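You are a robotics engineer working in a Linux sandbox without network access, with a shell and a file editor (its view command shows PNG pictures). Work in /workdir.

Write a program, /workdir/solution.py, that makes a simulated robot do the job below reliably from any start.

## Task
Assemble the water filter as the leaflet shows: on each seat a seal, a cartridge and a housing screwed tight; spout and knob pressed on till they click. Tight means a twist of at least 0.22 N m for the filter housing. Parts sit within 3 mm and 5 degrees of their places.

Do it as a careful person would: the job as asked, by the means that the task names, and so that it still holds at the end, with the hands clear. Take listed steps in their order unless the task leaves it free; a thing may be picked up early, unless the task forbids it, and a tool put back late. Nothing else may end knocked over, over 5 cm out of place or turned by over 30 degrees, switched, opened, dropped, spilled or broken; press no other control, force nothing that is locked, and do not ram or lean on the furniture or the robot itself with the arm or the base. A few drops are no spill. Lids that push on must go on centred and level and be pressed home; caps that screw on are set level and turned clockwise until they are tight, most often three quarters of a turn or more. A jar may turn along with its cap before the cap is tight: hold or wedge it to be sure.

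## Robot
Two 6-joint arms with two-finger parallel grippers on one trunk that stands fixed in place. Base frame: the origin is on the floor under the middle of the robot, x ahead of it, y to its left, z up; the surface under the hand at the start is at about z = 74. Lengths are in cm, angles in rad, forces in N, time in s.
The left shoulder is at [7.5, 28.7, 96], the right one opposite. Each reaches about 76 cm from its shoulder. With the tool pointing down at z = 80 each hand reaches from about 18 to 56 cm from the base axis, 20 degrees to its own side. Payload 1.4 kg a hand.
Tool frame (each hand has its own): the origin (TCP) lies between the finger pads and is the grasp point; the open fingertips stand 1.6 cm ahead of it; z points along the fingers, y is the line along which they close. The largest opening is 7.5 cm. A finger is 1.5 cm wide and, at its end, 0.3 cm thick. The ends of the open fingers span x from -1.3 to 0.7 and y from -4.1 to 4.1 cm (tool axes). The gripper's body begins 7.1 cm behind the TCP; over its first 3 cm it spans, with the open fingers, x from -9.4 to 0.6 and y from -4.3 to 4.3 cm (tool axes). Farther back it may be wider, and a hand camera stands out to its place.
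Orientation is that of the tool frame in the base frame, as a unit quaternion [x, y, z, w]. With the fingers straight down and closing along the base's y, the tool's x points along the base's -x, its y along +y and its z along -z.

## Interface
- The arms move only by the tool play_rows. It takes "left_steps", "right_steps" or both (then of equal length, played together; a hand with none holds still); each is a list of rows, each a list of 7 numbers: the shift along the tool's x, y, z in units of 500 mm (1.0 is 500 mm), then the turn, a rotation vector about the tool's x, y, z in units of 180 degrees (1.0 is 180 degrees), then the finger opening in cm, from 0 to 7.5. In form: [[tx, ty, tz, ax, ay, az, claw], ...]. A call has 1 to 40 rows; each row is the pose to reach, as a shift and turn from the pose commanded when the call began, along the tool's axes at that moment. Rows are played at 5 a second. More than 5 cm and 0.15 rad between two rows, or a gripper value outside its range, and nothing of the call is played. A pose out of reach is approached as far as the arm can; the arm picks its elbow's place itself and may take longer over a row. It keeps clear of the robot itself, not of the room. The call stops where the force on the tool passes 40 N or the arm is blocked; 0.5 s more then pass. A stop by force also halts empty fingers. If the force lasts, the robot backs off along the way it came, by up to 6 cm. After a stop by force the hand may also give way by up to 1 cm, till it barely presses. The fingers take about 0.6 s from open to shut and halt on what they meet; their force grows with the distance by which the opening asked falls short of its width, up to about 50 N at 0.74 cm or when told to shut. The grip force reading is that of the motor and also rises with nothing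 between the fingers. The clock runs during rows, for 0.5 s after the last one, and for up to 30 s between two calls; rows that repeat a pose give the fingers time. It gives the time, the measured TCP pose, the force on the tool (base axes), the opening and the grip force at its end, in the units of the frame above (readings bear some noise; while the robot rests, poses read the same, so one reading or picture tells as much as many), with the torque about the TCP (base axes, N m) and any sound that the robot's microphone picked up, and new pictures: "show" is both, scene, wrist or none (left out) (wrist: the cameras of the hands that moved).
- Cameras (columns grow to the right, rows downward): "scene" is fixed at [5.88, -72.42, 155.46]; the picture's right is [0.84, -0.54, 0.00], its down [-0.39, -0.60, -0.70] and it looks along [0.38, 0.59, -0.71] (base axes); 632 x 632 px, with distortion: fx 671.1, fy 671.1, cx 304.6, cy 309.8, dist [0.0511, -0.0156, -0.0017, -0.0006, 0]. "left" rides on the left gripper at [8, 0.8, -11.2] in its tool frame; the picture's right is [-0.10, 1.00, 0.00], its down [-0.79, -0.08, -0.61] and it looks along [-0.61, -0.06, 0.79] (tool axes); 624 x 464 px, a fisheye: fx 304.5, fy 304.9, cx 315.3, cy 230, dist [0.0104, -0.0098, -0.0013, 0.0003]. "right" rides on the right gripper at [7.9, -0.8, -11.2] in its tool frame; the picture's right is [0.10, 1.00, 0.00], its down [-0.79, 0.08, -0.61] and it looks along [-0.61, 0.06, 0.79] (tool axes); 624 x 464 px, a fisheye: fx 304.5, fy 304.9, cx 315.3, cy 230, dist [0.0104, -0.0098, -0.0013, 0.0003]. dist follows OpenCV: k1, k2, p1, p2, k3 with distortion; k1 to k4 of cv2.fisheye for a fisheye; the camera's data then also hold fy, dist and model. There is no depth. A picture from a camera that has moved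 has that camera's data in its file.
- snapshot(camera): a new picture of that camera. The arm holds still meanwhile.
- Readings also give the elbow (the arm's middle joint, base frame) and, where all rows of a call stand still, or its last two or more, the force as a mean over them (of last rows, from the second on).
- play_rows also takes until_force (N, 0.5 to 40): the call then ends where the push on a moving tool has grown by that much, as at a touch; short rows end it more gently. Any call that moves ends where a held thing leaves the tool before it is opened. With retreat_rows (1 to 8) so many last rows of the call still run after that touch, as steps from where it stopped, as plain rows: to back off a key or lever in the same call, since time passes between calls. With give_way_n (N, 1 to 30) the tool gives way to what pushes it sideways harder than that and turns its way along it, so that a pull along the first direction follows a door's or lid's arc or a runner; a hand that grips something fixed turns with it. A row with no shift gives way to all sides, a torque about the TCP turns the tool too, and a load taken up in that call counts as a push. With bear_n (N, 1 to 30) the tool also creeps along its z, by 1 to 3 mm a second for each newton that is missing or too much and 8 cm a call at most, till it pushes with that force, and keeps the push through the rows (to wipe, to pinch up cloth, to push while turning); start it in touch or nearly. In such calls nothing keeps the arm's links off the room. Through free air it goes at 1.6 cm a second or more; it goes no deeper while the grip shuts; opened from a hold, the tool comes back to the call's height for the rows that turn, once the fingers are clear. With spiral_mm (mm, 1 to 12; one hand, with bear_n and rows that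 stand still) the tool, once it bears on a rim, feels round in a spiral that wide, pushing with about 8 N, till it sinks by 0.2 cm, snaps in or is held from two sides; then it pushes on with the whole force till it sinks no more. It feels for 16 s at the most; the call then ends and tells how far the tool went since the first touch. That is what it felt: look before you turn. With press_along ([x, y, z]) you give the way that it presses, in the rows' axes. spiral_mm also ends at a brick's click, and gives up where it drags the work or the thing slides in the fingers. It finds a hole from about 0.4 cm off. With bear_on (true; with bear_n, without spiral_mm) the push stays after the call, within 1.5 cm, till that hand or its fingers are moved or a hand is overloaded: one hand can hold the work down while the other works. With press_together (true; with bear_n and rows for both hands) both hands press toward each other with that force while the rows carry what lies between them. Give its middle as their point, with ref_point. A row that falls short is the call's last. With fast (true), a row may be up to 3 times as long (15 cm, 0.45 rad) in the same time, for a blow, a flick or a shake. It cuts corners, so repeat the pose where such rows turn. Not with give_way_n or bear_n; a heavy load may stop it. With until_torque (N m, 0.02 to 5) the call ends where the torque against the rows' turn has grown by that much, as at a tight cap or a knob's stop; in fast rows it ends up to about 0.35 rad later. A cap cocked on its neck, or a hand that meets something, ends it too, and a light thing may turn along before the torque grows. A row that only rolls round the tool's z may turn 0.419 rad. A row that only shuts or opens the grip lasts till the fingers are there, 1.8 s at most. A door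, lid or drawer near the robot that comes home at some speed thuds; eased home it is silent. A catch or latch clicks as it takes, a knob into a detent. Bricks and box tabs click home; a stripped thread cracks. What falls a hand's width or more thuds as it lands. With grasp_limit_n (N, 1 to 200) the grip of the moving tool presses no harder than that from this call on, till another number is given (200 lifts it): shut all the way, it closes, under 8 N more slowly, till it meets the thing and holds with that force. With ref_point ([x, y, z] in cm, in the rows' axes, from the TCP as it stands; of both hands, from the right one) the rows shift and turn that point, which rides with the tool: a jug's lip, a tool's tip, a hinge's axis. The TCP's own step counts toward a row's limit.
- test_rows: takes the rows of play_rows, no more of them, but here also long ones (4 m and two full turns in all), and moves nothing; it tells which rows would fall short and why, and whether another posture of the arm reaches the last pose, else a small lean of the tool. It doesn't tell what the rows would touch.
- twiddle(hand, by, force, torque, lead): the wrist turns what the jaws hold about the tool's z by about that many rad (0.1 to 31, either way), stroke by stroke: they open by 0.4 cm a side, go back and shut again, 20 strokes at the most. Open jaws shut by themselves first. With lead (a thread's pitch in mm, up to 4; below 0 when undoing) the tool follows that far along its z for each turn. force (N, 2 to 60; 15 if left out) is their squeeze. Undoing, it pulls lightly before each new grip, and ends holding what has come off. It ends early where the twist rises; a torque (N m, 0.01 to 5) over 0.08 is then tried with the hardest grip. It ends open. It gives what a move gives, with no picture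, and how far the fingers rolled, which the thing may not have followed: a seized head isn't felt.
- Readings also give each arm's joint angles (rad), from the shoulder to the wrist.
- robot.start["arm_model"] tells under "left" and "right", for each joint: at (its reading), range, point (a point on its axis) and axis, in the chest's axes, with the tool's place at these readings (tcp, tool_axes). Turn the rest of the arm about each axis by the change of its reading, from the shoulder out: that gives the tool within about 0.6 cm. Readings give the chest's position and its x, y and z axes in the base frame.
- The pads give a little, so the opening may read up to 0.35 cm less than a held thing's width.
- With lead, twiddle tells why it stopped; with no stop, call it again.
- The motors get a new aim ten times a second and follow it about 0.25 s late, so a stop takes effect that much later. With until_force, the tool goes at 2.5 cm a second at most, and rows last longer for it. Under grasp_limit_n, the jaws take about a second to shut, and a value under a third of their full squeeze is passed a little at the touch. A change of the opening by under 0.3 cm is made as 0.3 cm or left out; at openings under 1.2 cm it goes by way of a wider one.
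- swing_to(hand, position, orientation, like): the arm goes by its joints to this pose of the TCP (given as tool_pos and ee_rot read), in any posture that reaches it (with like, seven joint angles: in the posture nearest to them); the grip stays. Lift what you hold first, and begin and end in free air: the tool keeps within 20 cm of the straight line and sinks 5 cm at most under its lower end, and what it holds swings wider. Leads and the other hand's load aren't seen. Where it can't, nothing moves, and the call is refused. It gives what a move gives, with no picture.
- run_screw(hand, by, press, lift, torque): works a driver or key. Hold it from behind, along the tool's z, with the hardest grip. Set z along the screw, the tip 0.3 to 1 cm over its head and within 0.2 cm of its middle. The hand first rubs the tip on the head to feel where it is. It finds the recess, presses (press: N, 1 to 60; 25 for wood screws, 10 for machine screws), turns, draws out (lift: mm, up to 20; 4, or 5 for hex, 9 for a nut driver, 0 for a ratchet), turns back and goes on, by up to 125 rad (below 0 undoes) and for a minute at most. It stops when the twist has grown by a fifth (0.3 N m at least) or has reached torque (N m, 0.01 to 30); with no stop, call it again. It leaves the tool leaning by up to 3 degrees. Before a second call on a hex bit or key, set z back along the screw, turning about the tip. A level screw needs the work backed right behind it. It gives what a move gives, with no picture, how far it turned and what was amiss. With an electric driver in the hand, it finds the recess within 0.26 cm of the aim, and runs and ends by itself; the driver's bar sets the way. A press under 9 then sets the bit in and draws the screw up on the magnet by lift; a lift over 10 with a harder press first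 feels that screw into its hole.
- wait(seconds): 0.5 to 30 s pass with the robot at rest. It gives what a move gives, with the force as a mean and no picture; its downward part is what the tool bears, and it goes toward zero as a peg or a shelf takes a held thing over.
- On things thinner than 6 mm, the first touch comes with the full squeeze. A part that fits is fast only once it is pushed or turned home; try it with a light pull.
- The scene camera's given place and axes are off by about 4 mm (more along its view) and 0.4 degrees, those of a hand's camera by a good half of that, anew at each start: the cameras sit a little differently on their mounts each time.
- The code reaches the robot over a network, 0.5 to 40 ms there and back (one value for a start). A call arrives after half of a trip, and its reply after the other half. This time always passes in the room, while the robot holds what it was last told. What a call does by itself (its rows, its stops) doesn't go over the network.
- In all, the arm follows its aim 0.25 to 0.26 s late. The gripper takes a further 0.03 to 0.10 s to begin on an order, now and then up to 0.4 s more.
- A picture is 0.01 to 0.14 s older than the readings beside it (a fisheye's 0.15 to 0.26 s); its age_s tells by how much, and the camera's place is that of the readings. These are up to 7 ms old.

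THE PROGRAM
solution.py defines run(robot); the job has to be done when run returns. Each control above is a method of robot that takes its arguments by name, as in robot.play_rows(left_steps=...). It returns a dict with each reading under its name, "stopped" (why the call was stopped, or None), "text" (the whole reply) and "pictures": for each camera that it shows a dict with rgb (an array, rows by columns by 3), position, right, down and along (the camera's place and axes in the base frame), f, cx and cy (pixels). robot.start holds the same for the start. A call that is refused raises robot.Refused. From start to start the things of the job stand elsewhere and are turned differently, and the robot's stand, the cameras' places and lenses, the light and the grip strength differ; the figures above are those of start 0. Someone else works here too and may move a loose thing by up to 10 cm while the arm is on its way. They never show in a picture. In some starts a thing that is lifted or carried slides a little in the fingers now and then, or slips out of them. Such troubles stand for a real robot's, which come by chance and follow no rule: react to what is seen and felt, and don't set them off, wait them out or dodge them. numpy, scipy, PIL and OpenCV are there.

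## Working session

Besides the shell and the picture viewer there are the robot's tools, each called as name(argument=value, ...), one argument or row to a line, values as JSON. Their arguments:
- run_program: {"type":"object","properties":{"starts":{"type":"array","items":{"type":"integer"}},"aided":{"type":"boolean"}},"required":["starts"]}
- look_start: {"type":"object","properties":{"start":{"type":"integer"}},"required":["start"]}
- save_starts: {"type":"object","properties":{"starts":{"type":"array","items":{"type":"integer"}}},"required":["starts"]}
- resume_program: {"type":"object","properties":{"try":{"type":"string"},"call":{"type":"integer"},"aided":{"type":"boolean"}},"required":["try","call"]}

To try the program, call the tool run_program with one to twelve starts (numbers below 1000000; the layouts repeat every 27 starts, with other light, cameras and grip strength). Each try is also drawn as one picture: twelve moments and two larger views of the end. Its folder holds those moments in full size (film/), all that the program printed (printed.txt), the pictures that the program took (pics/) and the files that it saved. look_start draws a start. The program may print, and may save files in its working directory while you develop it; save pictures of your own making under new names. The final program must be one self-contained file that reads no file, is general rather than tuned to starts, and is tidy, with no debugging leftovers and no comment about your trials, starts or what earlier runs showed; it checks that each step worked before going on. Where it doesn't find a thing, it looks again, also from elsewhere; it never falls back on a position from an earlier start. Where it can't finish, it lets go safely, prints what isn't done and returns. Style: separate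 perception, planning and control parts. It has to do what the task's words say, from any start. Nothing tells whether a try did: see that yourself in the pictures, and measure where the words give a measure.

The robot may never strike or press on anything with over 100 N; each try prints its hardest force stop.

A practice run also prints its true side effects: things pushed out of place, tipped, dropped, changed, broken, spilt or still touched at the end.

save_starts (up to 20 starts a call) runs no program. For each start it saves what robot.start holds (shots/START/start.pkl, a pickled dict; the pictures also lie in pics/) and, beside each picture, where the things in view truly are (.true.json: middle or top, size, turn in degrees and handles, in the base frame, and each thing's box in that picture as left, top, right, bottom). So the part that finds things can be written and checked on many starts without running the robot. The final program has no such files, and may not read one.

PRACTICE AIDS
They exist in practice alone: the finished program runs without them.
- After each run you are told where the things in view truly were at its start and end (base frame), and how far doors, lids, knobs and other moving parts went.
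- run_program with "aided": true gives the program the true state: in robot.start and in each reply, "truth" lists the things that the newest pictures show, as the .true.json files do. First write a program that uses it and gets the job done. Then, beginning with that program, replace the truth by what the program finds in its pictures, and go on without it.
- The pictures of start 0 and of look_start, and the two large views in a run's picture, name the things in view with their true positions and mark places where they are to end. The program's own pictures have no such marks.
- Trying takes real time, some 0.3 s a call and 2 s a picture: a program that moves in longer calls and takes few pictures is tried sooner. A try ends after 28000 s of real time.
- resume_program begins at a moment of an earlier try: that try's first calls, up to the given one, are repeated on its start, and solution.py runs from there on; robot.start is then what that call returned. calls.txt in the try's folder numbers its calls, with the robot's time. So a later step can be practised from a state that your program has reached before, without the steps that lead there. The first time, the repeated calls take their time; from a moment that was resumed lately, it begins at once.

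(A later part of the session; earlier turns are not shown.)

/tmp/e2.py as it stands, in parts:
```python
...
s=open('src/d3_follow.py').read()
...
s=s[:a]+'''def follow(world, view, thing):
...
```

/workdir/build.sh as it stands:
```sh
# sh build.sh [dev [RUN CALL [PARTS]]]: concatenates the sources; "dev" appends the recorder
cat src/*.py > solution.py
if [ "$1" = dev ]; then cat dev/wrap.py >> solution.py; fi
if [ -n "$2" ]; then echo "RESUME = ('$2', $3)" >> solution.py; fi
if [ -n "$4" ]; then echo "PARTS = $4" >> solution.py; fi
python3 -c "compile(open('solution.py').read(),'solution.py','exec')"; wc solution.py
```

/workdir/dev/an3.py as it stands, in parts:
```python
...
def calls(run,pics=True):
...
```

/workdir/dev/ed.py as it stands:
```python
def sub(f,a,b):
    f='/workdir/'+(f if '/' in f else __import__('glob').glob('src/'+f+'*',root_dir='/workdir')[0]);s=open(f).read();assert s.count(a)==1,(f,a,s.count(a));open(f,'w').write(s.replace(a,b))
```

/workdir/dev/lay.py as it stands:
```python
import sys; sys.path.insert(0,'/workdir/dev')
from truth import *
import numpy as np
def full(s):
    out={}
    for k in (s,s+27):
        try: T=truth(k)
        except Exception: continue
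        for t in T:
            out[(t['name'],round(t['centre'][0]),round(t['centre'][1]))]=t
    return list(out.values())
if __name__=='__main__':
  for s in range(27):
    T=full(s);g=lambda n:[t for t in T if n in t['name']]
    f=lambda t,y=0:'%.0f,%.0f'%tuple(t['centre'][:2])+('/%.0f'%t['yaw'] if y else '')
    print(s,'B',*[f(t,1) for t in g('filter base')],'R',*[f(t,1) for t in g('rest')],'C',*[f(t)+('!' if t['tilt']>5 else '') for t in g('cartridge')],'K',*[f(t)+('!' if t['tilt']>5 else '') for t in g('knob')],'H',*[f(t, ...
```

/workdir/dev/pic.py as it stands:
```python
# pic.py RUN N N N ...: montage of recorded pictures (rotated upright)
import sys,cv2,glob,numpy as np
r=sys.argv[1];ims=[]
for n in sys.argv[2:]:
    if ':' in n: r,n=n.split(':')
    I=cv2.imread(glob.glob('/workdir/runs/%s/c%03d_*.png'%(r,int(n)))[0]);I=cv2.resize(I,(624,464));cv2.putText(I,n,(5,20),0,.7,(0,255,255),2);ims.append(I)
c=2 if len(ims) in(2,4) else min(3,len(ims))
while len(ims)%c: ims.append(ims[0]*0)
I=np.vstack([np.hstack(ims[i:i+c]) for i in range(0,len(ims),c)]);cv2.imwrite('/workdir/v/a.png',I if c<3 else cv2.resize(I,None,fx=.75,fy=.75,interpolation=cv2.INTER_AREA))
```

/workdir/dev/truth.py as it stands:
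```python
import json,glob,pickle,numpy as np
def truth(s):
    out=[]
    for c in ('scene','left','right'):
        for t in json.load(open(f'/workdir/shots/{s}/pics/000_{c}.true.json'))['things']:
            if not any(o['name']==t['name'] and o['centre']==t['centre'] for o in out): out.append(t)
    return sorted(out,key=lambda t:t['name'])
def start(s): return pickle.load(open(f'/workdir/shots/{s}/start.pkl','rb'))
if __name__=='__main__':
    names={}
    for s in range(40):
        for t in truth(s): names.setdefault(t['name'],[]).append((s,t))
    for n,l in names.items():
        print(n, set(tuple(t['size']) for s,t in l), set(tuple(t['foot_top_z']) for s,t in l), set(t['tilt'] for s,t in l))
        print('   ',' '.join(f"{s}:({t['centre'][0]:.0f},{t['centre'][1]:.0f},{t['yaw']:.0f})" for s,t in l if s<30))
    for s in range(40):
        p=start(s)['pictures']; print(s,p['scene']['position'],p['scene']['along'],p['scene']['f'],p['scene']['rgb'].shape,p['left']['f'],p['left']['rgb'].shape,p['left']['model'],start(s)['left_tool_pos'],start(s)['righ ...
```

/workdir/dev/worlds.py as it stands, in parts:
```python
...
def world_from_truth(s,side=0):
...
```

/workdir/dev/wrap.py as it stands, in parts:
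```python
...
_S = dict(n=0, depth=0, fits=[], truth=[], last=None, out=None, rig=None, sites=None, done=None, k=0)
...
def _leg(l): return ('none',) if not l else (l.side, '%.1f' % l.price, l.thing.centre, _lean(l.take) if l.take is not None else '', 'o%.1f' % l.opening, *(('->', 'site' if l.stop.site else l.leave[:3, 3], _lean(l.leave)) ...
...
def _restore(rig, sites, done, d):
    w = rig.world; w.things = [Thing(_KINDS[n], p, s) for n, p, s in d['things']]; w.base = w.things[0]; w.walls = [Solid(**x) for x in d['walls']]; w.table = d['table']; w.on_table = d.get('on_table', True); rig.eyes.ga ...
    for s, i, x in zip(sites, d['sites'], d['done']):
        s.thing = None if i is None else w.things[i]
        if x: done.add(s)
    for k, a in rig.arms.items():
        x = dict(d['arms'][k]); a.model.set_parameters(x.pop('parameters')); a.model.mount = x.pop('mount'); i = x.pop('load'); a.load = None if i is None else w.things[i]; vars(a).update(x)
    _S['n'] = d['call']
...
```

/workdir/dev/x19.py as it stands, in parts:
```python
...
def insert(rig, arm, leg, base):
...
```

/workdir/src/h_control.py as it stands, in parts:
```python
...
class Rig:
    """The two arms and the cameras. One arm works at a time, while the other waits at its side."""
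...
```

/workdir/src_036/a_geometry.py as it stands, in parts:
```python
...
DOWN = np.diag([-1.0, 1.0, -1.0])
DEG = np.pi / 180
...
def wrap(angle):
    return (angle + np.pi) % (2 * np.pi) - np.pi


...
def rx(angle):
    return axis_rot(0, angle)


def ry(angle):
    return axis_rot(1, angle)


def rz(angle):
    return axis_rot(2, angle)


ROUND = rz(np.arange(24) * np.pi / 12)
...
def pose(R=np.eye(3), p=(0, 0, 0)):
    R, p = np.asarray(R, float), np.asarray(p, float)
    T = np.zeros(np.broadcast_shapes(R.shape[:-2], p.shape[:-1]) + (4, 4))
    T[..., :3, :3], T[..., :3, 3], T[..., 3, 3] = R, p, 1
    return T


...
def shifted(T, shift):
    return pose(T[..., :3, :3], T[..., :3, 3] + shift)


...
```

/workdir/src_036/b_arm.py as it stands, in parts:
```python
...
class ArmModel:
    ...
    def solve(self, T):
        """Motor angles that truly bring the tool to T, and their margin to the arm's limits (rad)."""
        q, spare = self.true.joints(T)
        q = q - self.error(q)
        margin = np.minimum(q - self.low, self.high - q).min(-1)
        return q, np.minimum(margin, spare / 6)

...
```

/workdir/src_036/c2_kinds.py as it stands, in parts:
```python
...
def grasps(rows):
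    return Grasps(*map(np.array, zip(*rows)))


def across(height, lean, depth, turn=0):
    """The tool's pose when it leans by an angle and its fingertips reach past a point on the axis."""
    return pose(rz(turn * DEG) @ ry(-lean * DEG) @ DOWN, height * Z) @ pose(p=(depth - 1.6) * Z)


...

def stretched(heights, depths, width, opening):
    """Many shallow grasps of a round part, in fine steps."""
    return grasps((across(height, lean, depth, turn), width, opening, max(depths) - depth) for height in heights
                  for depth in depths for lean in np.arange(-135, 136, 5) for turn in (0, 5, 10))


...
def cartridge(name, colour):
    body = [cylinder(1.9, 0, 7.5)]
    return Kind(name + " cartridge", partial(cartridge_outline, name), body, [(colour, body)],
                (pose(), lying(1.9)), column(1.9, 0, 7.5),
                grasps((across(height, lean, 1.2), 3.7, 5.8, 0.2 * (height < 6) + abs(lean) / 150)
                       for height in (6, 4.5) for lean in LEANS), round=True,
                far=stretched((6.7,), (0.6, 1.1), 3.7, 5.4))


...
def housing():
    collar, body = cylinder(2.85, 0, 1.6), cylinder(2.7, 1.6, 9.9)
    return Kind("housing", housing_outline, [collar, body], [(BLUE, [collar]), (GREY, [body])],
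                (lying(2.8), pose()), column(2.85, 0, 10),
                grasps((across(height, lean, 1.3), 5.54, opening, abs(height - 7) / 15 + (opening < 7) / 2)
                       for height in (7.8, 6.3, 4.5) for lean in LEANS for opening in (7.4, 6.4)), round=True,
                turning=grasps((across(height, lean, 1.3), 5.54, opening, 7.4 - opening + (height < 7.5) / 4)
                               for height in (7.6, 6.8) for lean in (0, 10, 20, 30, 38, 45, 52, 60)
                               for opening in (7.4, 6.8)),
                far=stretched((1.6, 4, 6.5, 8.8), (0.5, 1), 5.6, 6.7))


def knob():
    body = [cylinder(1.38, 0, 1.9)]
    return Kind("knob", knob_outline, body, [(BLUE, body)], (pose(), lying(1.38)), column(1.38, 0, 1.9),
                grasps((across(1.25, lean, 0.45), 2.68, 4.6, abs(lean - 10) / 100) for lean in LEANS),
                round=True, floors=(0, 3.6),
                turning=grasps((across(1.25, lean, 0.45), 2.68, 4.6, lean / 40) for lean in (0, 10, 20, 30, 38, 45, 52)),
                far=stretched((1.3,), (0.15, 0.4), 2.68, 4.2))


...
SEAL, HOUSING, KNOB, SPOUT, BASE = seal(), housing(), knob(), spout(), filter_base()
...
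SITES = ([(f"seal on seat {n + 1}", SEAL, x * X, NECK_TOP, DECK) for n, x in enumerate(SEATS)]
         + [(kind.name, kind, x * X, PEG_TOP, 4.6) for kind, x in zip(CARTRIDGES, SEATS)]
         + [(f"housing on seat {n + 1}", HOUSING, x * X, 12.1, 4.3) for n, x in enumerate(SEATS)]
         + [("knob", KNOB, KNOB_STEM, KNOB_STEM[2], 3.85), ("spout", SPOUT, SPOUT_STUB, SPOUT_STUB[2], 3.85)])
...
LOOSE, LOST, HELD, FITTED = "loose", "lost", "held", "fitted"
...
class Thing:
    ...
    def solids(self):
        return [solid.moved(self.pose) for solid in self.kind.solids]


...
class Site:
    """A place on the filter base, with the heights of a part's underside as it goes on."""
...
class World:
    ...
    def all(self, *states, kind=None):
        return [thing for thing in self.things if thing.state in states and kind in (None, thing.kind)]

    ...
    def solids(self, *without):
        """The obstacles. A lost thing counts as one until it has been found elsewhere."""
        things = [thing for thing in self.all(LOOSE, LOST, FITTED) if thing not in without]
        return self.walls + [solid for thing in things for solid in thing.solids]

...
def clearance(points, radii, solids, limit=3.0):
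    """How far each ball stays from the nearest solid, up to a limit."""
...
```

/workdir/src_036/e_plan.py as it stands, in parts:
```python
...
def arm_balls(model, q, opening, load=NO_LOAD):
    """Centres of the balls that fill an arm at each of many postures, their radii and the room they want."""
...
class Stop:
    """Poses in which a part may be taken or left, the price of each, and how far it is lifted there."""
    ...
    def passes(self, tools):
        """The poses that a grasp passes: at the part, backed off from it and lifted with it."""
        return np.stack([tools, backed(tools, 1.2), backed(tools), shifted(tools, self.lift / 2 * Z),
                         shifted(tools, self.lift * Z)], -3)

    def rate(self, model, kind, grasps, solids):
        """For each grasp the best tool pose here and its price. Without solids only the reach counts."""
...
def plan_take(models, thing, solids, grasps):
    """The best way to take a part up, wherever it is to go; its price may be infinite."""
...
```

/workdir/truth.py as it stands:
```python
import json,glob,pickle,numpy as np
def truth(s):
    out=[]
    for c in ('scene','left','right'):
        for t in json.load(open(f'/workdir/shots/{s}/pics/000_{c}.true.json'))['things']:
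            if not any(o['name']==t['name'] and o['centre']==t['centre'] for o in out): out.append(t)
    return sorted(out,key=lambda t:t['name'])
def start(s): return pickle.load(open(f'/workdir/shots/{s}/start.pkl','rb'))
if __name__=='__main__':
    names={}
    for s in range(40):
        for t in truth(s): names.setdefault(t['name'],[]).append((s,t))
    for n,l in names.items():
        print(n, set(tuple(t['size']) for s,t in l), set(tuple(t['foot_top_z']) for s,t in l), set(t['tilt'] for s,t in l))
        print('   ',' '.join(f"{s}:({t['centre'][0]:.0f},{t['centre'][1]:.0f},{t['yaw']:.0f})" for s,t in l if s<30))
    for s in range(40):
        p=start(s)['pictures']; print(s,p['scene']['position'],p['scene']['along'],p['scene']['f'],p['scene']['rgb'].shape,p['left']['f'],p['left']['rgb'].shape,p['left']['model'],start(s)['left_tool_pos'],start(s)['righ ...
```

```bash
cd /workdir; sh build.sh dev >/dev/null; cat > dev/ld.py <<'EOF'
# load(run, call) -> rig, sites from a saved state (offline)
import sys, os, pickle
sys.path.insert(0,'/workdir/dev')
import glob
exec(''.join(open(f).read() for f in sorted(glob.glob('/workdir/src/*.py')))+open('/workdir/dev/wrap.py').read())
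def load(run, call):
    d='/workdir/runs/'+run
    while not os.path.exists(d + '/c000_scene.png') or os.path.exists(d + '/from.txt'): d = '/workdir/runs/' + open(d + '/from.txt').read()
    start = pickle.load(open(d + '/calls.pkl', 'rb'))[2]
    for c, p in start['pictures'].items(): p['rgb'] = np.ascontiguousarray(cv2.imread(d + '/c000_%s.png' % c)[:, :, ::-1])
    class R: pass
    r=R(); r.start=start; rig=Rig(r); sites=[Site(*row) for row in SITES]; done=set()
    _restore(rig,sites,done,pickle.load(open('/workdir/runs/%s/s%03d.pkl'%(run,call),'rb'))); _S.update(rig=rig,out=sys.stdout,last=start)
    return rig,sites
EOF
cat > /tmp/k.py <<'EOF'
exec(open('/workdir/dev/ld.py').read())
for call in (15,336):
    rig,sites=load('036_start115',call); w=rig.world; k=w.all(LOOSE,kind=KNOB)[0]
    print(k.centre, [ (np.round(x.frame[:3,3],1),x.half) for x in w.walls[5:]])
    for side,m in rig.models.items():
        print(side, m.parameters[:8]/DEG, m.parameters[8:15])
        G=KNOB.far
        st=Stop(k.pose[None],slack=.2)
        t,p=st.rate(m,KNOB,G,None); t2,p2=st.rate(m,KNOB,G,w.solids(k))
        print(np.isfinite(p).sum(), np.isfinite(p2).sum())
        tools=((k.pose@pose(ROUND))@G.poses[:,None]).reshape(-1,4,4)
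        tools=tools[(-tools[:,2,2]>-.02)&(abs(tools[:,2,1])<.65)]
        q,mg=m.solve(st.passes(tools)); mg=mg.min(-1)
        pts,rad,room=arm_balls(m,q[:,0],4.2)
        cl=clearance(pts,rad,w.solids(k),1.6)
        for lean in range(40,95,5):
            L=np.degrees(np.arccos(np.clip(-tools[:,2,2],-1,1))); s=np.flatnonzero((abs(L-lean)<1)&(tools[:,2,0]>0)); s2=np.flatnonzero((abs(L-lean)<1)&(tools[:,2,0]<0))
            for nm,ss in (('camtop',s),('camlow',s2)):
              if len(ss):
                b=ss[mg[ss].argmax()]; print(lean,nm,'margin %.3f'%mg[b],'clear %.2f'%cl[b].min(),cl[b].argmin(),(q[b,0]/DEG).round())
EOF
python3 /tmp/k.py 2>&1 | grep -v camlow | head -70
```

```text
[73.67 17.87 74.75] [(array([91.9, 11.2, 87.9]), array([ 6.  , 22.75, 16.  ]))]
left [-0.57 -0.6  -0.19 -2.9   0.97  1.03  0.51  0.51] [-0.17  0.21 -0.04 -0.02 -0.02 -0.02 -0.  ]
54 0
40 camtop margin -0.336 clear -2.38 69 [ -19.   94.  -76.  -42.   29. -137.]
45 camtop margin -0.288 clear -1.43 72 [  1.  95. -76. -46. -36. 135.]
50 camtop margin -0.291 clear -3.38 70 [ -22.   97.  -76.  -50.   40. -135.]
55 camtop margin -0.297 clear -1.95 69 [  3.  99. -76. -54. -47. 133.]
60 camtop margin -0.318 clear -2.88 69 [  3. 101. -76. -61. -51. 136.]
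65 camtop margin -0.362 clear -3.60 79 [ -24.  103.  -76.  -65.   54. -138.]
70 camtop margin -0.449 clear -4.34 34 [ -24.  105.  -76.  -75.   58. -144.]
75 camtop margin -0.498 clear -4.92 69 [  5. 107. -76. -83. -65. 147.]
80 camtop margin -0.643 clear -5.19 34 [ -25.  110.  -76.  -92.   68. -154.]
85 camtop margin -0.830 clear -5.51 70 [   5.  112.  -76. -107.  -74.  163.]
90 camtop margin -1.094 clear -5.76 72 [ -24.  116.  -76. -127.   70. -181.]
right [-1.41  0.04 -0.58 -1.62  4.69 -1.88  0.77  0.24] [-0.16 -0.31  0.01 -0.02 -0.09 -0.04  0.  ]
0 0
40 camtop margin -1.698 clear -2.29 34 [  37.   93.  -76.  -56.   -4. -177.]
45 camtop margin -1.493 clear -2.96 69 [  37.   95.  -76.  -63.   -4. -177.]
50 camtop margin -1.327 clear -2.70 64 [  37.   97.  -76.  -70.   -4. -177.]
55 camtop margin -1.203 clear -3.45 79 [  37.   99.  -76.  -77.   -4. -178.]
60 camtop margin -1.124 clear -3.52 79 [  37.  101.  -76.  -84.   -4. -178.]
65 camtop margin -1.092 clear -3.88 79 [  37.  103.  -76.  -91.   -4. -178.]
70 camtop margin -1.107 clear -3.45 79 [  37.  105.  -76.  -98.   -4. -178.]
75 camtop margin -1.169 clear -4.32 79 [  37.  108.  -76. -106.   -4. -178.]
80 camtop margin -1.276 clear -5.08 79 [  37.  110.  -76. -113.   -4. -178.]
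85 camtop margin -1.428 clear -4.80 80 [  37.  112.  -76. -120.   -4. -178.]
90 camtop margin -1.619 clear -4.28 97 [  37.  114.  -76. -127.   -4.  182.]
[73.67 17.87 74.75] [(array([91.9, 11.2, 87.9]), array([ 6.  , 22.75, 16.  ]))]
left [-0.57 -0.6  -0.19 -2.9   0.97  1.03  0.51  0.51] [-0.17  0.21 -0.04 -0.02 -0.02 -0.02 -0.  ]
54 0
40 camtop margin -0.336 clear -2.38 69 [ -19.   94.  -76.  -42.   29. -137.]
45 camtop margin -0.288 clear -1.43 72 [  1.  95. -76. -46. -36. 135.]
50 camtop margin -0.291 clear -3.38 70 [ -22.   97.  -76.  -50.   40. -135.]
55 camtop margin -0.297 clear -1.95 69 [  3.  99. -76. -54. -47. 133.]
60 camtop margin -0.318 clear -2.88 69 [  3. 101. -76. -61. -51. 136.]
65 camtop margin -0.362 clear -4.23 97 [ -24.  103.  -76.  -65.   54. -138.]
70 camtop margin -0.449 clear -4.34 34 [ -24.  105.  -76.  -75.   58. -144.]
75 camtop margin -0.498 clear -4.92 69 [  5. 107. -76. -83. -65. 147.]
80 camtop margin -0.643 clear -5.19 34 [ -25.  110.  -76.  -92.   68. -154.]
85 camtop margin -0.830 clear -5.51 70 [   5.  112.  -76. -107.  -74.  163.]
90 camtop margin -1.094 clear -5.76 72 [ -24.  116.  -76. -127.   70. -181.]
right [-1.41  0.04 -0.58 -1.62  4.69 -1.88  0.77  0.24] [-0.16 -0.31  0.01 -0.02 -0.09 -0.04  0.  ]
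0 0
40 camtop margin -1.698 clear -4.64 79 [  37.   93.  -76.  -56.   -4. -177.]
45 camtop margin -1.493 clear -5.28 79 [  37.   95.  -76.  -63.   -4. -177.]
50 camtop margin -1.327 clear -5.06 79 [  37.   97.  -76.  -70.   -4. -177.]
55 camtop margin -1.203 clear -4.62 79 [  37.   99.  -76.  -77.   -4. -178.]
60 camtop margin -1.124 clear -5.37 98 [  37.  101.  -76.  -84.   -4. -178.]
65 camtop margin -1.092 clear -4.84 98 [  37.  103.  -76.  -91.   -4. -178.]
70 camtop margin -1.107 clear -4.16 98 [  37.  105.  -76.  -98.   -4. -178.]
75 camtop margin -1.169 clear -4.32 79 [  37.  108.  -76. -106.   -4. -178.]
80 camtop margin -1.276 clear -5.08 79 [  37.  110.  -76. -113.   -4. -178.]
85 camtop margin -1.428 clear -4.80 80 [  37.  112.  -76. -120.   -4. -178.]
90 camtop margin -1.619 clear -4.28 97 [  37.  114.  -76. -127.   -4.  182.]
```

```bash
cd /workdir; python3 /tmp/k.py 2>&1 | grep camlow | head -11; python3 dev/pic.py 036_start115 12 2>/dev/null; ls runs/036_start115 | grep -n "c33[6-9]\|c34[0-3]" | tr '\n' ' '
```

```text
40 camlow margin -0.454 clear -0.51 85 [-10.  88. -76. -49.   0.   0.]
45 camlow margin -0.120 clear -1.20 90 [-10.  90. -76. -56.   0.   0.]
50 camlow margin 0.193 clear -1.63 85 [-10.  79. -51. -75.   0.   0.]
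55 camlow margin 0.472 clear -2.02 89 [-10.  75. -38. -89.   1.   0.]
60 camlow margin 0.705 clear -2.26 84 [ -10.   72.  -29. -100.    1.   -0.]
65 camlow margin 0.805 clear -2.26 86 [ -10.   72.  -23. -111.    1.   -0.]
70 camlow margin 0.797 clear -3.66 86 [ -10.   72.  -19. -121.    1.   -0.]
75 camlow margin 0.747 clear -5.02 86 [ -15.   75.  -20. -126.   20.    5.]
80 camlow margin 0.665 clear -6.35 86 [ -18.   80.  -25. -130.   33.    6.]
85 camlow margin 0.579 clear -7.62 86 [ -19.   85.  -30. -135.   40.    3.]
90 camlow margin 0.467 clear -8.86 86 [   1.   90.  -36. -142.  -45.   -1.]
111:c336_left.png 112:c338_left.png 113:c339_left.png 114:c340_left.png 115:c341_left.png 116:c342_left.png 117:c343_left.png 
```

View /workdir/runs/036_start115/c012_scene.png

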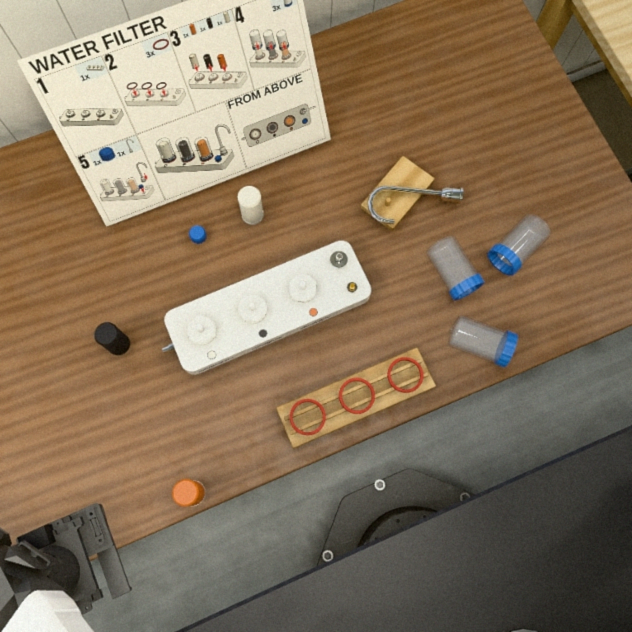

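```bash
cd /workdir; cat > /tmp/k2.py <<'EOF'
exec(open('/workdir/dev/ld.py').read())
rig,sites=load('036_start115',15); w=rig.world; k=w.all(LOOSE,kind=KNOB)[0]; m=rig.models['left']
S=w.solids(k); print(k.pose[:3,3], m.low/DEG, m.high/DEG)
for height,depth in ((1.3,.15),(1.6,.15),(1.6,-.2),(1.9,.15)):
  for roll in (0,10,-10,20,-20,30,-30):
    L,H=np.meshgrid(np.arange(42,64,1.),np.arange(-70,70,2.)); L=L.ravel();H=H.ravel()
    tools=np.array([pose(p=k.pose[:3,3])@pose(rz(h*DEG)@rx(roll*DEG)@ry(-l*DEG)@DOWN,height*Z)@pose(p=(depth-1.6)*Z) for l,h in zip(L,H)])
    st=Stop(k.pose[None],slack=.2)
    q,mg=m.solve(st.passes(tools)); mg=mg.min(-1)
    out=[]
    for lim in (.06,.02):
        ok=np.flatnonzero(mg>lim)
        if not len(ok): out.append('none'); continue
        pts,rad,room=arm_balls(m,q[ok],4.2); cl=clearance(pts,rad,S,1.6); 
        c=cl[...,70:].min((-1,-2)); f=cl[...,:70].min((-1,-2)); b=c.argmax()
        out.append('L%d H%d body %.2f (%d) fing %.2f'%(L[ok][b],H[ok][b],c[b],70+cl[b,:,70:].min(0).argmin(),f[b]))
    print(height,depth,roll,out)
EOF
python3 /tmp/k2.py
```

```text
[73.67 17.87 73.8 ] [-173.  -88.  -88. -178.  -88. -118.] [148. 118.  85.  -2.  88. 118.]
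1.3 0.15 0 ['L56 H-42 body -0.25 (84) fing 0.54', 'L57 H-44 body -0.01 (86) fing 0.53']
1.3 0.15 10 ['L52 H-48 body 0.93 (84) fing 0.16', 'L51 H-48 body 1.01 (84) fing 0.17']
1.3 0.15 -10 ['L59 H-38 body -1.06 (84) fing 0.13', 'L46 H8 body -0.84 (89) fing 0.19']
1.3 0.15 20 ['L44 H-50 body 1.60 (70) fing -0.17', 'L44 H-52 body 1.60 (70) fing -0.17']
1.3 0.15 -20 ['L44 H30 body -0.72 (89) fing -0.17', 'L43 H30 body -0.48 (89) fing -0.16']
1.3 0.15 30 ['L42 H-58 body 1.60 (70) fing -0.50', 'L42 H-58 body 1.60 (70) fing -0.50']
1.3 0.15 -30 ['L42 H54 body -0.58 (90) fing -0.50', 'L42 H56 body -0.58 (90) fing -0.50']
1.6 0.15 0 ['L57 H-44 body 0.27 (84) fing 0.83', 'L57 H-44 body 0.27 (84) fing 0.83']
1.6 0.15 10 ['L52 H-48 body 1.00 (90) fing 0.46', 'L51 H-48 body 1.09 (90) fing 0.47']
1.6 0.15 -10 ['L47 H6 body -0.80 (89) fing 0.49', 'L46 H6 body -0.54 (89) fing 0.49']
1.6 0.15 20 ['L44 H-50 body 1.60 (70) fing 0.13', 'L44 H-52 body 1.60 (70) fing 0.13']
1.6 0.15 -20 ['L44 H30 body -0.42 (89) fing 0.13', 'L43 H8 body -0.18 (89) fing 0.14']
1.6 0.15 30 ['L42 H-58 body 1.60 (70) fing -0.20', 'L42 H-58 body 1.60 (70) fing -0.20']
1.6 0.15 -30 ['L42 H54 body -0.35 (89) fing -0.20', 'L42 H56 body -0.28 (90) fing -0.20']
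1.6 -0.2 0 ['L57 H-44 body 0.26 (84) fing 1.02', 'L57 H-46 body 0.48 (86) fing 1.02']
1.6 -0.2 10 ['L51 H-46 body 0.92 (84) fing 0.68', 'L50 H-46 body 1.12 (84) fing 0.69']
1.6 -0.2 -10 ['L46 H6 body -0.30 (89) fing 0.73', 'L46 H6 body -0.30 (89) fing 0.73']
1.6 -0.2 20 ['L44 H-52 body 1.60 (70) fing 0.37', 'L43 H-54 body 1.60 (70) fing 0.38']
1.6 -0.2 -20 ['L43 H8 body 0.05 (86) fing 0.38', 'L43 H32 body 0.06 (89) fing 0.38']
1.6 -0.2 30 ['L42 H-58 body 1.60 (70) fing 0.02', 'L42 H-58 body 1.60 (70) fing 0.02']
1.6 -0.2 -30 ['L42 H56 body -0.10 (89) fing 0.02', 'L42 H56 body -0.10 (89) fing 0.02']
1.9 0.15 0 ['L57 H-44 body 0.28 (84) fing 1.13', 'L58 H-46 body 0.30 (86) fing 1.13']
1.9 0.15 10 ['L51 H-46 body 1.03 (84) fing 0.77', 'L50 H-46 body 1.22 (84) fing 0.77']
1.9 0.15 -10 ['L47 H6 body -0.50 (89) fing 0.79', 'L46 H4 body -0.24 (89) fing 0.79']
1.9 0.15 20 ['L45 H-52 body 1.60 (70) fing 0.42', 'L44 H-52 body 1.60 (70) fing 0.43']
1.9 0.15 -20 ['L44 H8 body -0.12 (89) fing 0.43', 'L43 H8 body 0.05 (86) fing 0.44']
1.9 0.15 30 ['L42 H-58 body 1.60 (70) fing 0.10', 'L42 H-58 body 1.60 (70) fing 0.10']
1.9 0.15 -30 ['L42 H54 body -0.09 (89) fing 0.10', 'L42 H56 body 0.02 (90) fing 0.10']
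```

```bash
cd /workdir; cat src/d3_follow.py; sed -n 212,320p src/c2_kinds.py
```

```text
def follow(world, view, thing):
    """The pose of a loose thing as a view shows it, or None if it isn't about where it was."""
    for search in (0, 1.5):
        fit = fit_resting(view, thing.kind, thing.pose, world.blockers(thing), search)
        if fit.support > thing.kind.sure + 0.15 * (search == 0) and fit.in_view > 0.25:
            return fit.pose
    return None


def sift(world, views, spout, guess, frame, spread):
    """The pose of the lying spout that fits some views best, and how well it does (up to about 1).

    Its thin, shiny tube shows many false edges, so a cloud of poses is narrowed down step by step.
    """
    def placed(x):
        return frame @ pose(rot(x[..., :3] * spread[:3]), x[..., 3:] * spread[3:]) @ inv(frame) @ guess

    random, mean, scatter = np.random.default_rng(0), np.zeros(6), np.eye(6)
    for reach in (0.9, 0.7, 0.55, 0.45, 0.4, 0.35, 0.35):
        x, T = random.multivariate_normal(mean, scatter, 500), placed(mean)
        scores = np.mean([view.rank(lying_spout_outline(T[2, :3], apply(inv(T), view.eye)), placed(x),
                                    reach * view.f / norm(frame[:3, 3] - view.eye)) for view in views], 0)
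        best = x[np.argsort(scores - 0.004 * dot(x, x))[-40:]]
        mean, scatter = best.mean(0), 1.3 * np.cov(best.T)
    shares = [share_in_view(view, Thing(SPOUT, placed(mean)), world.blockers(spout)) for view in views]
    return placed(mean), scores.max() / max(np.mean(shares), 0.5)


def triangulate(world, views):
    """Settles the pose of the spout, which may lie askew and on either side. One view tells little of depth."""
    for spout in world.all(LOOSE, LOST, kind=SPOUT):
        fits = [sift(world, views, spout, T, T @ pose(p=8 * Z), (0.07, 0.07, 0.3, 0.8, 0.6, 1.0))
                for T in (spout.pose, spout.pose @ pose(rz(np.pi)))]
        T, score = max(fits, key=lambda fit: fit[1])
        spout.pose, spout.state = (T, LOOSE) if score > 0.68 else (spout.pose, LOST)


def follow_spout(world, view, spout):
    """The pose of the triangulated spout as one view shows it, or None."""
    T, score = sift(world, [view], spout, spout.pose, pose(p=spout.centre), (0.001, 0.001, 0.02, 0.5, 0.5, 0.01))
    return T if score > 0.6 else None


def sight_base(world, view, known=None):
    """The filter base as a view shows it, or None. A sighting from nearly the same place may be given."""
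    blockers = world.blockers(world.base)
    if known is not None:
        fit = fit_pose(view, base_outline, known, [0.004] * 3 + [0.2] * 3, (7, 4, 3, 2), pose(p=known[:3, 3]),
                       blockers + Thing(BASE, known).solids[1:])
        if fit.support > 0.7:
            return fit.pose
    fit = fit_base(view, world.base.pose, blockers, 0.012, 0.7, 16)
    if fit.support < 0.7:
        fit = find_base(view, world.base.pose[:3, 3], 13)
    if fit is None:
        return None
    distance, angle = gap(levelled(fit.pose), world.base.pose)
    if fit.in_view > 0.3 and (distance > 1.2 or angle > 2.5 * DEG):
        world.place_base(levelled(fit.pose))
    return fit.pose


def review(world, view):
    """Checks all that a view should show and seeks what is lacking; tells whether anything has changed."""
    before = world.base.pose
    if share_in_view(view, world.base, world.blockers(world.base)) > 0.45:
        sight_base(world, view)
    changed = world.base.pose is not before
    for thing in world.all(LOOSE):
        if norm(thing.centre - view.eye) < 42 and share_in_view(view, thing, world.blockers(thing)) > 0.6:
            seen = follow(world, view, thing)
            if seen is None:
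                thing.state, changed = LOST, True
            elif norm(apply(seen, thing.kind.centre) - thing.centre) > 1.2:
                thing.pose, changed = seen, True
    if any(world.lacks(kind) for kind in INVENTORY):
        changed |= complete(world, chart_of(world, [view]))
    return changed


def fit_held(world, view, thing, grip):
    """The pose of a held part in the tool's frame. Between the pads it may have slid and swung."""
    kind, pads = thing.kind, view.tool @ pose(p=1.0 * Z)
    guess = thing.pose = view.tool @ grip
    if kind is SEAL:
        spread, searches = (0.15, 0.12, 0.15, 0.3, 0.25, 0.3), (((0.2, 0.2, 0, 0.7, 0, 0.7), 0.17),)
    elif kind in (KNOB, SPOUT):      # too little of these shows to tell more than a slide along their length
        along = grip[:3, 2] if kind is KNOB else np.cross(Y, grip[:3, 1])
        pads = pads @ pose(ry(np.arctan2(along[0], along[2])))
        spread, searches = (0.001, 0.001, 0.001, 0.003, 0.06, 0.2), ()
    else:
        spread = (0.001, 0.001, 0.001, 0.3, 0.06, 0.3)
        searches = ((0, 0, 0, 0.7, 0, 0.7), 0.12), ((0, 0.2, 0, 0.7, 0, 0.7), 0.3)
    blockers = world.blockers(thing)
    fit = fit_pose(view, kind.outline, guess, spread, (9, 6, 4, 3, 2), pads, blockers)
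    for spans, margin in searches:
        if fit.support < kind.sure + 0.3:
            starts = variations(guess, pads, spans, (0.2, 0.2, 1, 0.7, 1, 0.7))
            slid = best_fit(view, kind.outline, starts, np.maximum(spread, 0.3 * np.array(spans)), pads, blockers)
            fit = slid if slid.support > fit.support + margin else fit
    return inv(view.tool) @ fit.pose if fit.support > kind.sure - 0.1 else grip


def fit_seated(world, view, site, base):
    """The pose, in the filter base's frame, of the part on a site; None if the view shows none there."""
    thing, frame = site.thing, site.pose(base, site.rest)
    guess = base @ inv(world.base.pose) @ thing.pose
    blockers = [solid.moved(base @ inv(world.base.pose)) for solid in world.blockers(thing)]
    outline = site.kind.outline
    if site.kind is SEAL:
        hanging = [pose(ry(tilt * DEG), [offset, 0, lift + 2.85 * np.sin(tilt * DEG)])
                   for tilt in (0, 6, 12, 18, 24) for offset in (0, 0.4, 0.8, 1.2, 1.6) for lift in (0, 0.35, 0.7, 1.1)]
        poses, spread = (frame @ pose(ROUND)[:, None] @ np.array(hanging)).reshape(-1, 4, 4), [0.1] * 3 + [0.3] * 3
        starts = poses[np.argsort(view.rank(outline(apply(inv(guess), view.eye)), poses, 3))[-12:]]
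    else:
        starts = variations(guess, frame, (0, 0, 0, 0, 0, 1.2), (1, 1, 1, 1, 1, 0.4))
        spread = (0.004, 0.004, 0.002, 0.05, 0.05, 0.3)
    fit = fit_pose(view, outline, guess, spread, (6, 4, 3, 2), frame, blockers)
    other = best_fit(view, outline, starts, spread, frame, blockers)
    if other.support > fit.support + 0.05:
        fit = other
    return inv(base) @ fit.pose if fit.support > 0.42 else None


def tube_scores(view, poses):
    """For many poses of the spout: how far the colour changes at its tube's edges, and not just outside them."""
    soft, (spine, way), scores = cv2.GaussianBlur(view.rgb, (0, 0), 0.7), SPOUT_SPINE, []
    for batch in np.array_split(inv(view.camera) @ poses, 1 + len(poses) // 2000):
        points = apply(batch, spine)
        side, pixel = unit(np.cross(way @ np.swapaxes(batch[:, :3, :3], 1, 2), points)), norm(points)[..., None] / view.f
        pixels = view.pixels(np.array([[points + s * side * (0.4 + k * pixel) for s in (1, -1)] for k in (-1.3, 1.3, 3.9)]))
        steps = np.minimum(norm(np.diff(view.sample(soft, pixels).astype(np.float32), axis=0)) / 28, 1)
        scores.append(((steps[0] - 0.8 * steps[1]) * (view.sample(view.free, pixels).min(0) > 250)).mean((0, 2)))
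    return np.concatenate(scores)


def hook_heading(sightings, site, expected):
    """How the spout is turned on its stub, by views and the base's pose in each; None if they show no spout."""
    turns = np.radians(np.arange(-180, 180, 1.2))
    plays = variations(pose(), pose(), (0.015, 0.015, 0, 0, 0, 0.15), (0.005, 0.005, 1, 1, 1, 0.15))
    poses = (plays @ pose(rz(expected + turns))[:, None]).reshape(-1, 4, 4)
    scores = np.array([tube_scores(view, site.pose(base, site.rest) @ poses).reshape(len(turns), -1)
                       for view, base in sightings], float)
    odds = np.exp(scores / 0.02).sum(2).prod(0) * (np.exp(-0.5 * (turns / (4 * DEG)) ** 2) + 0.01)
    best = odds.argmax()
    odds *= abs(wrap(turns - turns[best])) < 4 * DEG
    turn = turns[best] + odds @ wrap(turns - turns[best]) / odds.sum()
    return expected + turn if scores[:, best].max(1).mean() > 0.28 else None
LOOSE, LOST, HELD, FITTED = "loose", "lost", "held", "fitted"


@dataclass(eq=False)
class Thing:
    kind: Kind
    pose: np.ndarray          # if it is lost, where it was last
    state: str = LOOSE
    tried: tuple = ()         # the tool's poses in earlier tries to take it

    @property
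    def centre(self):
        return apply(self.pose, self.kind.centre)

    @property
    def solids(self):
        return [solid.moved(self.pose) for solid in self.kind.solids]


@dataclass(eq=False)
class Site:
    """A place on the filter base, with the heights of a part's underside as it goes on."""
    name: str
    kind: Kind
    spot: np.ndarray
    entry: float              # here it meets what it goes over
    rest: float               # this far it sinks without force
    thing: Thing = None

    def pose(self, base, height):
        return base @ pose(p=[self.spot[0], self.spot[1], height])

    def bears(self, base, thing):
        """Whether a thing lies on the site, however badly."""
        return norm((thing.pose - self.pose(base, 0))[:2, 3]) < 3


class World:
    """What is known of the table and of the things on it."""

    def __init__(self):
        self.base, self.things = None, []
        self.walls = list(FURNITURE)
        self.table = np.zeros((0, 3))     # points well inside the table's edges
        self.on_table = True              # for each cell of a chart, whether a thing can lie there

    def all(self, *states, kind=None):
        return [thing for thing in self.things if thing.state in states and kind in (None, thing.kind)]

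    def lacks(self, kind):
        return len(self.all(LOOSE, HELD, FITTED, kind=kind)) < INVENTORY[kind]

    def add(self, thing):
        """Enters a thing that has been found, in place of the nearest lost one of its kind."""
        lost = self.all(LOST, kind=thing.kind)
        if lost:
            self.things.remove(min(lost, key=lambda other: norm(other.centre - thing.centre)))
        self.things.append(thing)

    def solids(self, *without):
        """The obstacles. A lost thing counts as one until it has been found elsewhere."""
        things = [thing for thing in self.all(LOOSE, LOST, FITTED) if thing not in without]
        return self.walls + [solid for thing in things for solid in thing.solids]

    def coming(self, kind):
        """The solids that may stand on the seats by the time that a part of a kind is needed."""
        shapes = [] if kind is SEAL else kind.solids if kind in CARTRIDGES else HOUSING.solids
        return [solid.moved(self.base.pose @ pose(p=[x, 0, NECK_TOP])) for x in SEATS for solid in shapes]

    def blockers(self, thing):
        """The solids that may hide a part of a thing."""
        return [solid.grown(0.25 * (thing is self.base)) for other in self.all(LOOSE, FITTED)
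                if other is not thing and norm(other.centre - thing.centre) < 32
                and (other.kind is not SEAL or thing is self.base) for solid in other.solids]

    def place_base(self, base):
        if self.base is None:
            self.base = Thing(BASE, base, FITTED)
            self.things.append(self.base)
        move = base @ inv(self.base.pose)
        for thing in self.all(FITTED):
            thing.pose = move @ thing.pose


def clearance(points, radii, solids, limit=3.0):
    """How far each ball stays from the nearest solid, up to a limit."""
    flat = points.reshape(-1, 3)
    radii = np.broadcast_to(radii, points.shape[:-1]).ravel()
    least = np.full(len(flat), float(limit))
    low, high = (flat.T - radii - limit).copy(), (flat.T + radii + limit).copy()
    lowest, highest = low.min(1, initial=np.inf), high.max(1, initial=-np.inf)
    for solid in solids:
        extent, middle = abs(solid.frame[:3, :3]) @ solid.half, solid.frame[:3, 3]
        if (lowest < middle + extent).all() and (highest > middle - extent).all():
            near = np.flatnonzero(((low < (middle + extent)[:, None]) & (high > (middle - extent)[:, None])).all(0))
            least[near] = np.minimum(least[near], solid.distance(flat[near]) - radii[near])
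    return least.reshape(points.shape[:-1])


def arm_solids(model, q):
    """A generous hull of a whole arm."""
    frames = model.frames(q)
    joints = [frames[0][:3, 3] - 7 * Z, frames[1][:3, 3], frames[2][:3, 3], apply(frames[2], [6, 0, 6]),
              frames[3][:3, 3], apply(frames[-1], [-4.4, 0, -14])]
    hand = [box((-10, 1.5), (-6.5, 6.5), (-17, -5)), box((-5, 1), (-5.5, 5.5), (-5, 2)), box((0, 11), (-2, 2), (-14, -9))]
    return ([rod(5, a - 3 * unit(b - a), b + 3 * unit(b - a)) for a, b in itertools.pairwise(joints)]
            + [solid.moved(frames[-1]) for solid in hand])
```

```bash
cd /workdir; cat > /tmp/e2.py <<'EOF'
exec(open('/workdir/dev/ed.py').read())
sub('c2_','''def across(height, lean, depth, turn=0):
    """The tool's pose when it leans by an angle and its fingertips reach past a point on the axis."""
    return pose(rz(turn * DEG) @ ry(-lean * DEG) @ DOWN, height * Z) @ pose(p=(depth - 1.6) * Z)''','''def across(height, lean, depth, turn=0, roll=0):
    """The tool's pose when it leans by an angle and its fingertips reach past a point on the axis."""
    return pose(rz(turn * DEG) @ rx(roll * DEG) @ ry(-lean * DEG) @ DOWN, height * Z) @ pose(p=(depth - 1.6) * Z)''')
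sub('c2_','''def stretched(heights, depths, width, opening):
    """Many shallow grasps of a round part, in fine steps."""
    return grasps((across(height, lean, depth, turn), width, opening, max(depths) - depth) for height in heights
                  for depth in depths for lean in np.arange(-135, 136, 5) for turn in (0, 5, 10))''','''def stretched(heights, depths, rolls, width, opening):
    """Many shallow grasps of a round part, in fine steps; some of them are not quite square to it."""
    return grasps((across(height, lean, depth, turn, roll), width, opening, max(depths) - depth + abs(roll) / 12)
                  for height, depth, roll in itertools.product(heights, depths, rolls)
                  for lean in np.arange(-135, 136, 5) for turn in (0, 5, 10))''')
sub('c2_','stretched((6.7,), (0.6, 1.1), 3.7, 5.4)','stretched((6.7,), (0.6, 1.1), (0, -10, 10), 3.7, 5.4)')
sub('c2_','stretched((1.6, 4, 6.5, 8.8), (0.5, 1), 5.6, 6.7)','stretched((1.6, 4, 6.5, 8.8), (0.5, 1), (0,), 5.6, 6.7)')
sub('c2_','stretched((1.3,), (0.15, 0.4), 2.68, 4.2)','stretched((1.45,), (0.1, 0.4), (0, -7, 7, -14, 14), 2.68, 4.2)')
EOF
python3 /tmp/e2.py; cat > /tmp/k3.py <<'EOF'
exec(open('/workdir/dev/ld.py').read())
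exec(open('/workdir/dev/worlds.py').read())
import time
rig,sites=load('036_start115',15); w=rig.world; k=w.all(LOOSE,kind=KNOB)[0]
t=time.time(); print(_leg(plan_take(rig.models,k,w.solids(k),KNOB.far)), time.time()-t)
for s in range(int(sys.argv[1]),27,2):
    w=world_from_truth(s)
    for th in w.all(LOOSE):
        if not th.kind.grasps: continue
        p=plan_take(rig.models,th,w.solids(th),th.kind.grasps).price
        if p>2.0:
            res=[]; T0=th.pose
            for d in ([0,0,0],[2,0,0],[4,0,0],[6,0,0]):
                th.pose=shifted(T0,np.array(d,float)); res.append('%.1f'%plan_take(rig.models,th,w.solids(th),th.kind.far or th.kind.grasps).price)
            th.pose=T0
            print(s,th.kind.name,th.centre,'%.1f'%p,res,flush=True)
EOF
(python3 /tmp/k3.py 0 > /tmp/k3a.txt 2>&1 & python3 /tmp/k3.py 1 > /tmp/k3b.txt 2>&1; wait); cat /tmp/k3a.txt /tmp/k3b.txt
```

```text
('left', '1.8', array([73.67, 17.87, 74.75]), 'lean56', 'o4.2') 0.28051185607910156
8 housing [ 77.25 -15.71  76.8 ] inf ['2.7', 'inf', 'inf', 'inf']
10 spout [ 72.92 -21.21  75.2 ] 2.5 ['3.0', '3.0', '3.3', '4.4']
('left', '1.8', array([73.67, 17.87, 74.75]), 'lean56', 'o4.2') 0.29175400733947754
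1 spout [ 69.22 -17.2   75.  ] 2.2 ['2.2', '2.7', 'inf', 'inf']
5 housing [71.05 -9.39 76.8 ] inf ['1.2', '1.4', '2.9', 'inf']
7 knob [72.6  18.   74.95] inf ['1.3', '1.6', 'inf', 'inf']
7 white cartridge [72.8   8.   77.75] inf ['0.6', '1.4', '2.2', 'inf']
```

```bash
cd /workdir; cat dev/lay.py | head -20; ls shots | tr '\n' ' '; sed -n 1,22p runs/036_start116/out.txt | cut -c1-150
```

```text
import sys; sys.path.insert(0,'/workdir/dev')
from truth import *
import numpy as np
def full(s):
    out={}
    for k in (s,s+27):
        try: T=truth(k)
        except Exception: continue
        for t in T:
            out[(t['name'],round(t['centre'][0]),round(t['centre'][1]))]=t
    return list(out.values())
if __name__=='__main__':
  for s in range(27):
    T=full(s);g=lambda n:[t for t in T if n in t['name']]
    f=lambda t,y=0:'%.0f,%.0f'%tuple(t['centre'][:2])+('/%.0f'%t['yaw'] if y else '')
    print(s,'B',*[f(t,1) for t in g('filter base')],'R',*[f(t,1) for t in g('rest')],'C',*[f(t)+('!' if t['tilt']>5 else '') for t in g('cartridge')],'K',*[f(t)+('!' if t['tilt']>5 else '') for t in g('knob')],'H',*[f(t,1)+('U' if t['tilt']!=90 else '') for t in g('housing')],'S',*[f(t,1)+'t%d z%.0f'%(t['tilt'],t['centre'][2]) for t in g('swivel')],'P',*[f(t) for t in g('holder')])
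0 1 10 11 12 13 14 15 16 17 18 19 2 20 21 22 23 24 25 26 27 28 29 3 30 31 32 33 34 35 36 37 38 39 4 5 6 7 8 9  12 add housing [47.97 -39.5 76.75] | T [48. -39.4 76.8] tilt 90 yaw 156 
 12 add housing [44.14 -49.72 76.61] | T [44.2 -49.1 76.8] tilt 90 yaw 135 
 12 add housing [78.01 -16.09 76.54] | T [77.2 -15.7 76.8] tilt 90 yaw 170 
 12 add white cartridge [64.07 32.28 77.64] | T [63.8 32.4 77.8] tilt 0 yaw -100 
 12 add black cartridge [69.1 23.86 77.72] | T [68.8 24.2 77.8] tilt 0 yaw 56 
 12 add orange cartridge [48.74 27.85 77.51] | T [48.5 28.1 77.8] tilt 0 yaw 30 
 12 add knob [55.88 25.13 74.8] | T [55.7 25.3 74.9] tilt 0 yaw -71 
 12 add seal [44.8 4.9 75.83] | T [44.6 5. 75.8] tilt 0 yaw -98 
 12 add seal [43.56 -3.54 75.77] | T [43.4 -3.4 75.8] tilt 0 yaw -98 
 12 add seal [42.08 -11.68 75.8] | T [42. -11.5 75.8] tilt 0 yaw -98 
 12 add spout [43.62 -22.22 75.01] | T [43.6 -21.9 75.9] tilt 94 yaw 167 
 12 add seal rest [43.48 -3.54 74.58]  
 12 add spout holder [66.73 -34.63 75.58]  
 12 base [61.18 -0.67 74.5] 85.8 [5, 4] lacks []
 12 bring_forward
 12  plan_rescue housing none 
 12 ===== seal on seat 3 t36 cpu11
 12 plan_leg left 0.6 [44.8 4.9 75.83] lean38 o1.3 -> site lean38 
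 12 plan_leg left 0.6 [43.56 -3.54 75.77] lean38 o1.3 -> site lean38 
 12 plan_leg left 0.6 [42.08 -11.68 75.8] lean38 o1.3 -> site lean38 
 14 sight_base [-0.03 -0.4 -0.1] 1.0 0.97/0.56 0.95/0.58  
 14 pick_up t53
```

```bash
cd /workdir; grep -n "housing" runs/036_start116/out.txt | cut -c1-170 | head -40; grep -h "add housing \[7[5-9]" runs/*/out.txt | head
```

```text
1: 12 add housing [47.97 -39.5 76.75] | T [48. -39.4 76.8] tilt 90 yaw 156 
2: 12 add housing [44.14 -49.72 76.61] | T [44.2 -49.1 76.8] tilt 90 yaw 135 
3: 12 add housing [78.01 -16.09 76.54] | T [77.2 -15.7 76.8] tilt 90 yaw 170 
16: 12  plan_rescue housing none 
186:141 ===== housing on seat 2 t406 cpu19
192:144  follow housing [-0. 0.21 -0.11] 0.90/0.91  
193:145  follow housing [-0.08 0.24 0.04] 0.84/0.88  
205:154  follow housing [0.55 0.17 -0.14] 0.86/1.00  
206:155  follow housing [0.03 0.1 -0.02] 0.85/1.00  
252:214 ===== housing on seat 3 t641 cpu26
256:215  follow housing [-0.76 0.48 -0.03] 0.94/1.00  
257:216  follow housing [-0.02 0.08 0.33] 0.96/1.00  
310:290 ===== housing on seat 1 t861 cpu29
312:290 plan_rescue housing none 
313:290 search housing
314:295  add housing [77.53 -16.44 76.64] | T [77.2 -15.7 76.8] tilt 90 yaw 170 
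316:295 plan_rescue housing right 2.5 [77.53 -16.44 76.64] lean50 o6.7 
318:297  follow housing [-0.11 0.47 0.05] 0.96/1.00  
319:298  follow housing [-0.27 -0.09 0.27] 0.84/1.00  
329:308  follow housing [0.25 -0.47 -0.17] 0.94/1.00  
330:309  follow housing [-0. -0.05 0.] 0.89/1.00  
 12 add housing [77.73 -14.96 76.73] | T [77.2 -15.7 76.8] tilt 90 yaw 170 
 12 add housing [77.62 -15.59 76.79] | T [77.2 -15.7 76.8] tilt 90 yaw 170 
 12 add housing [78.01 -16.09 76.54] | T [77.2 -15.7 76.8] tilt 90 yaw 170 
295  add housing [77.53 -16.44 76.64] | T [77.2 -15.7 76.8] tilt 90 yaw 170 
```

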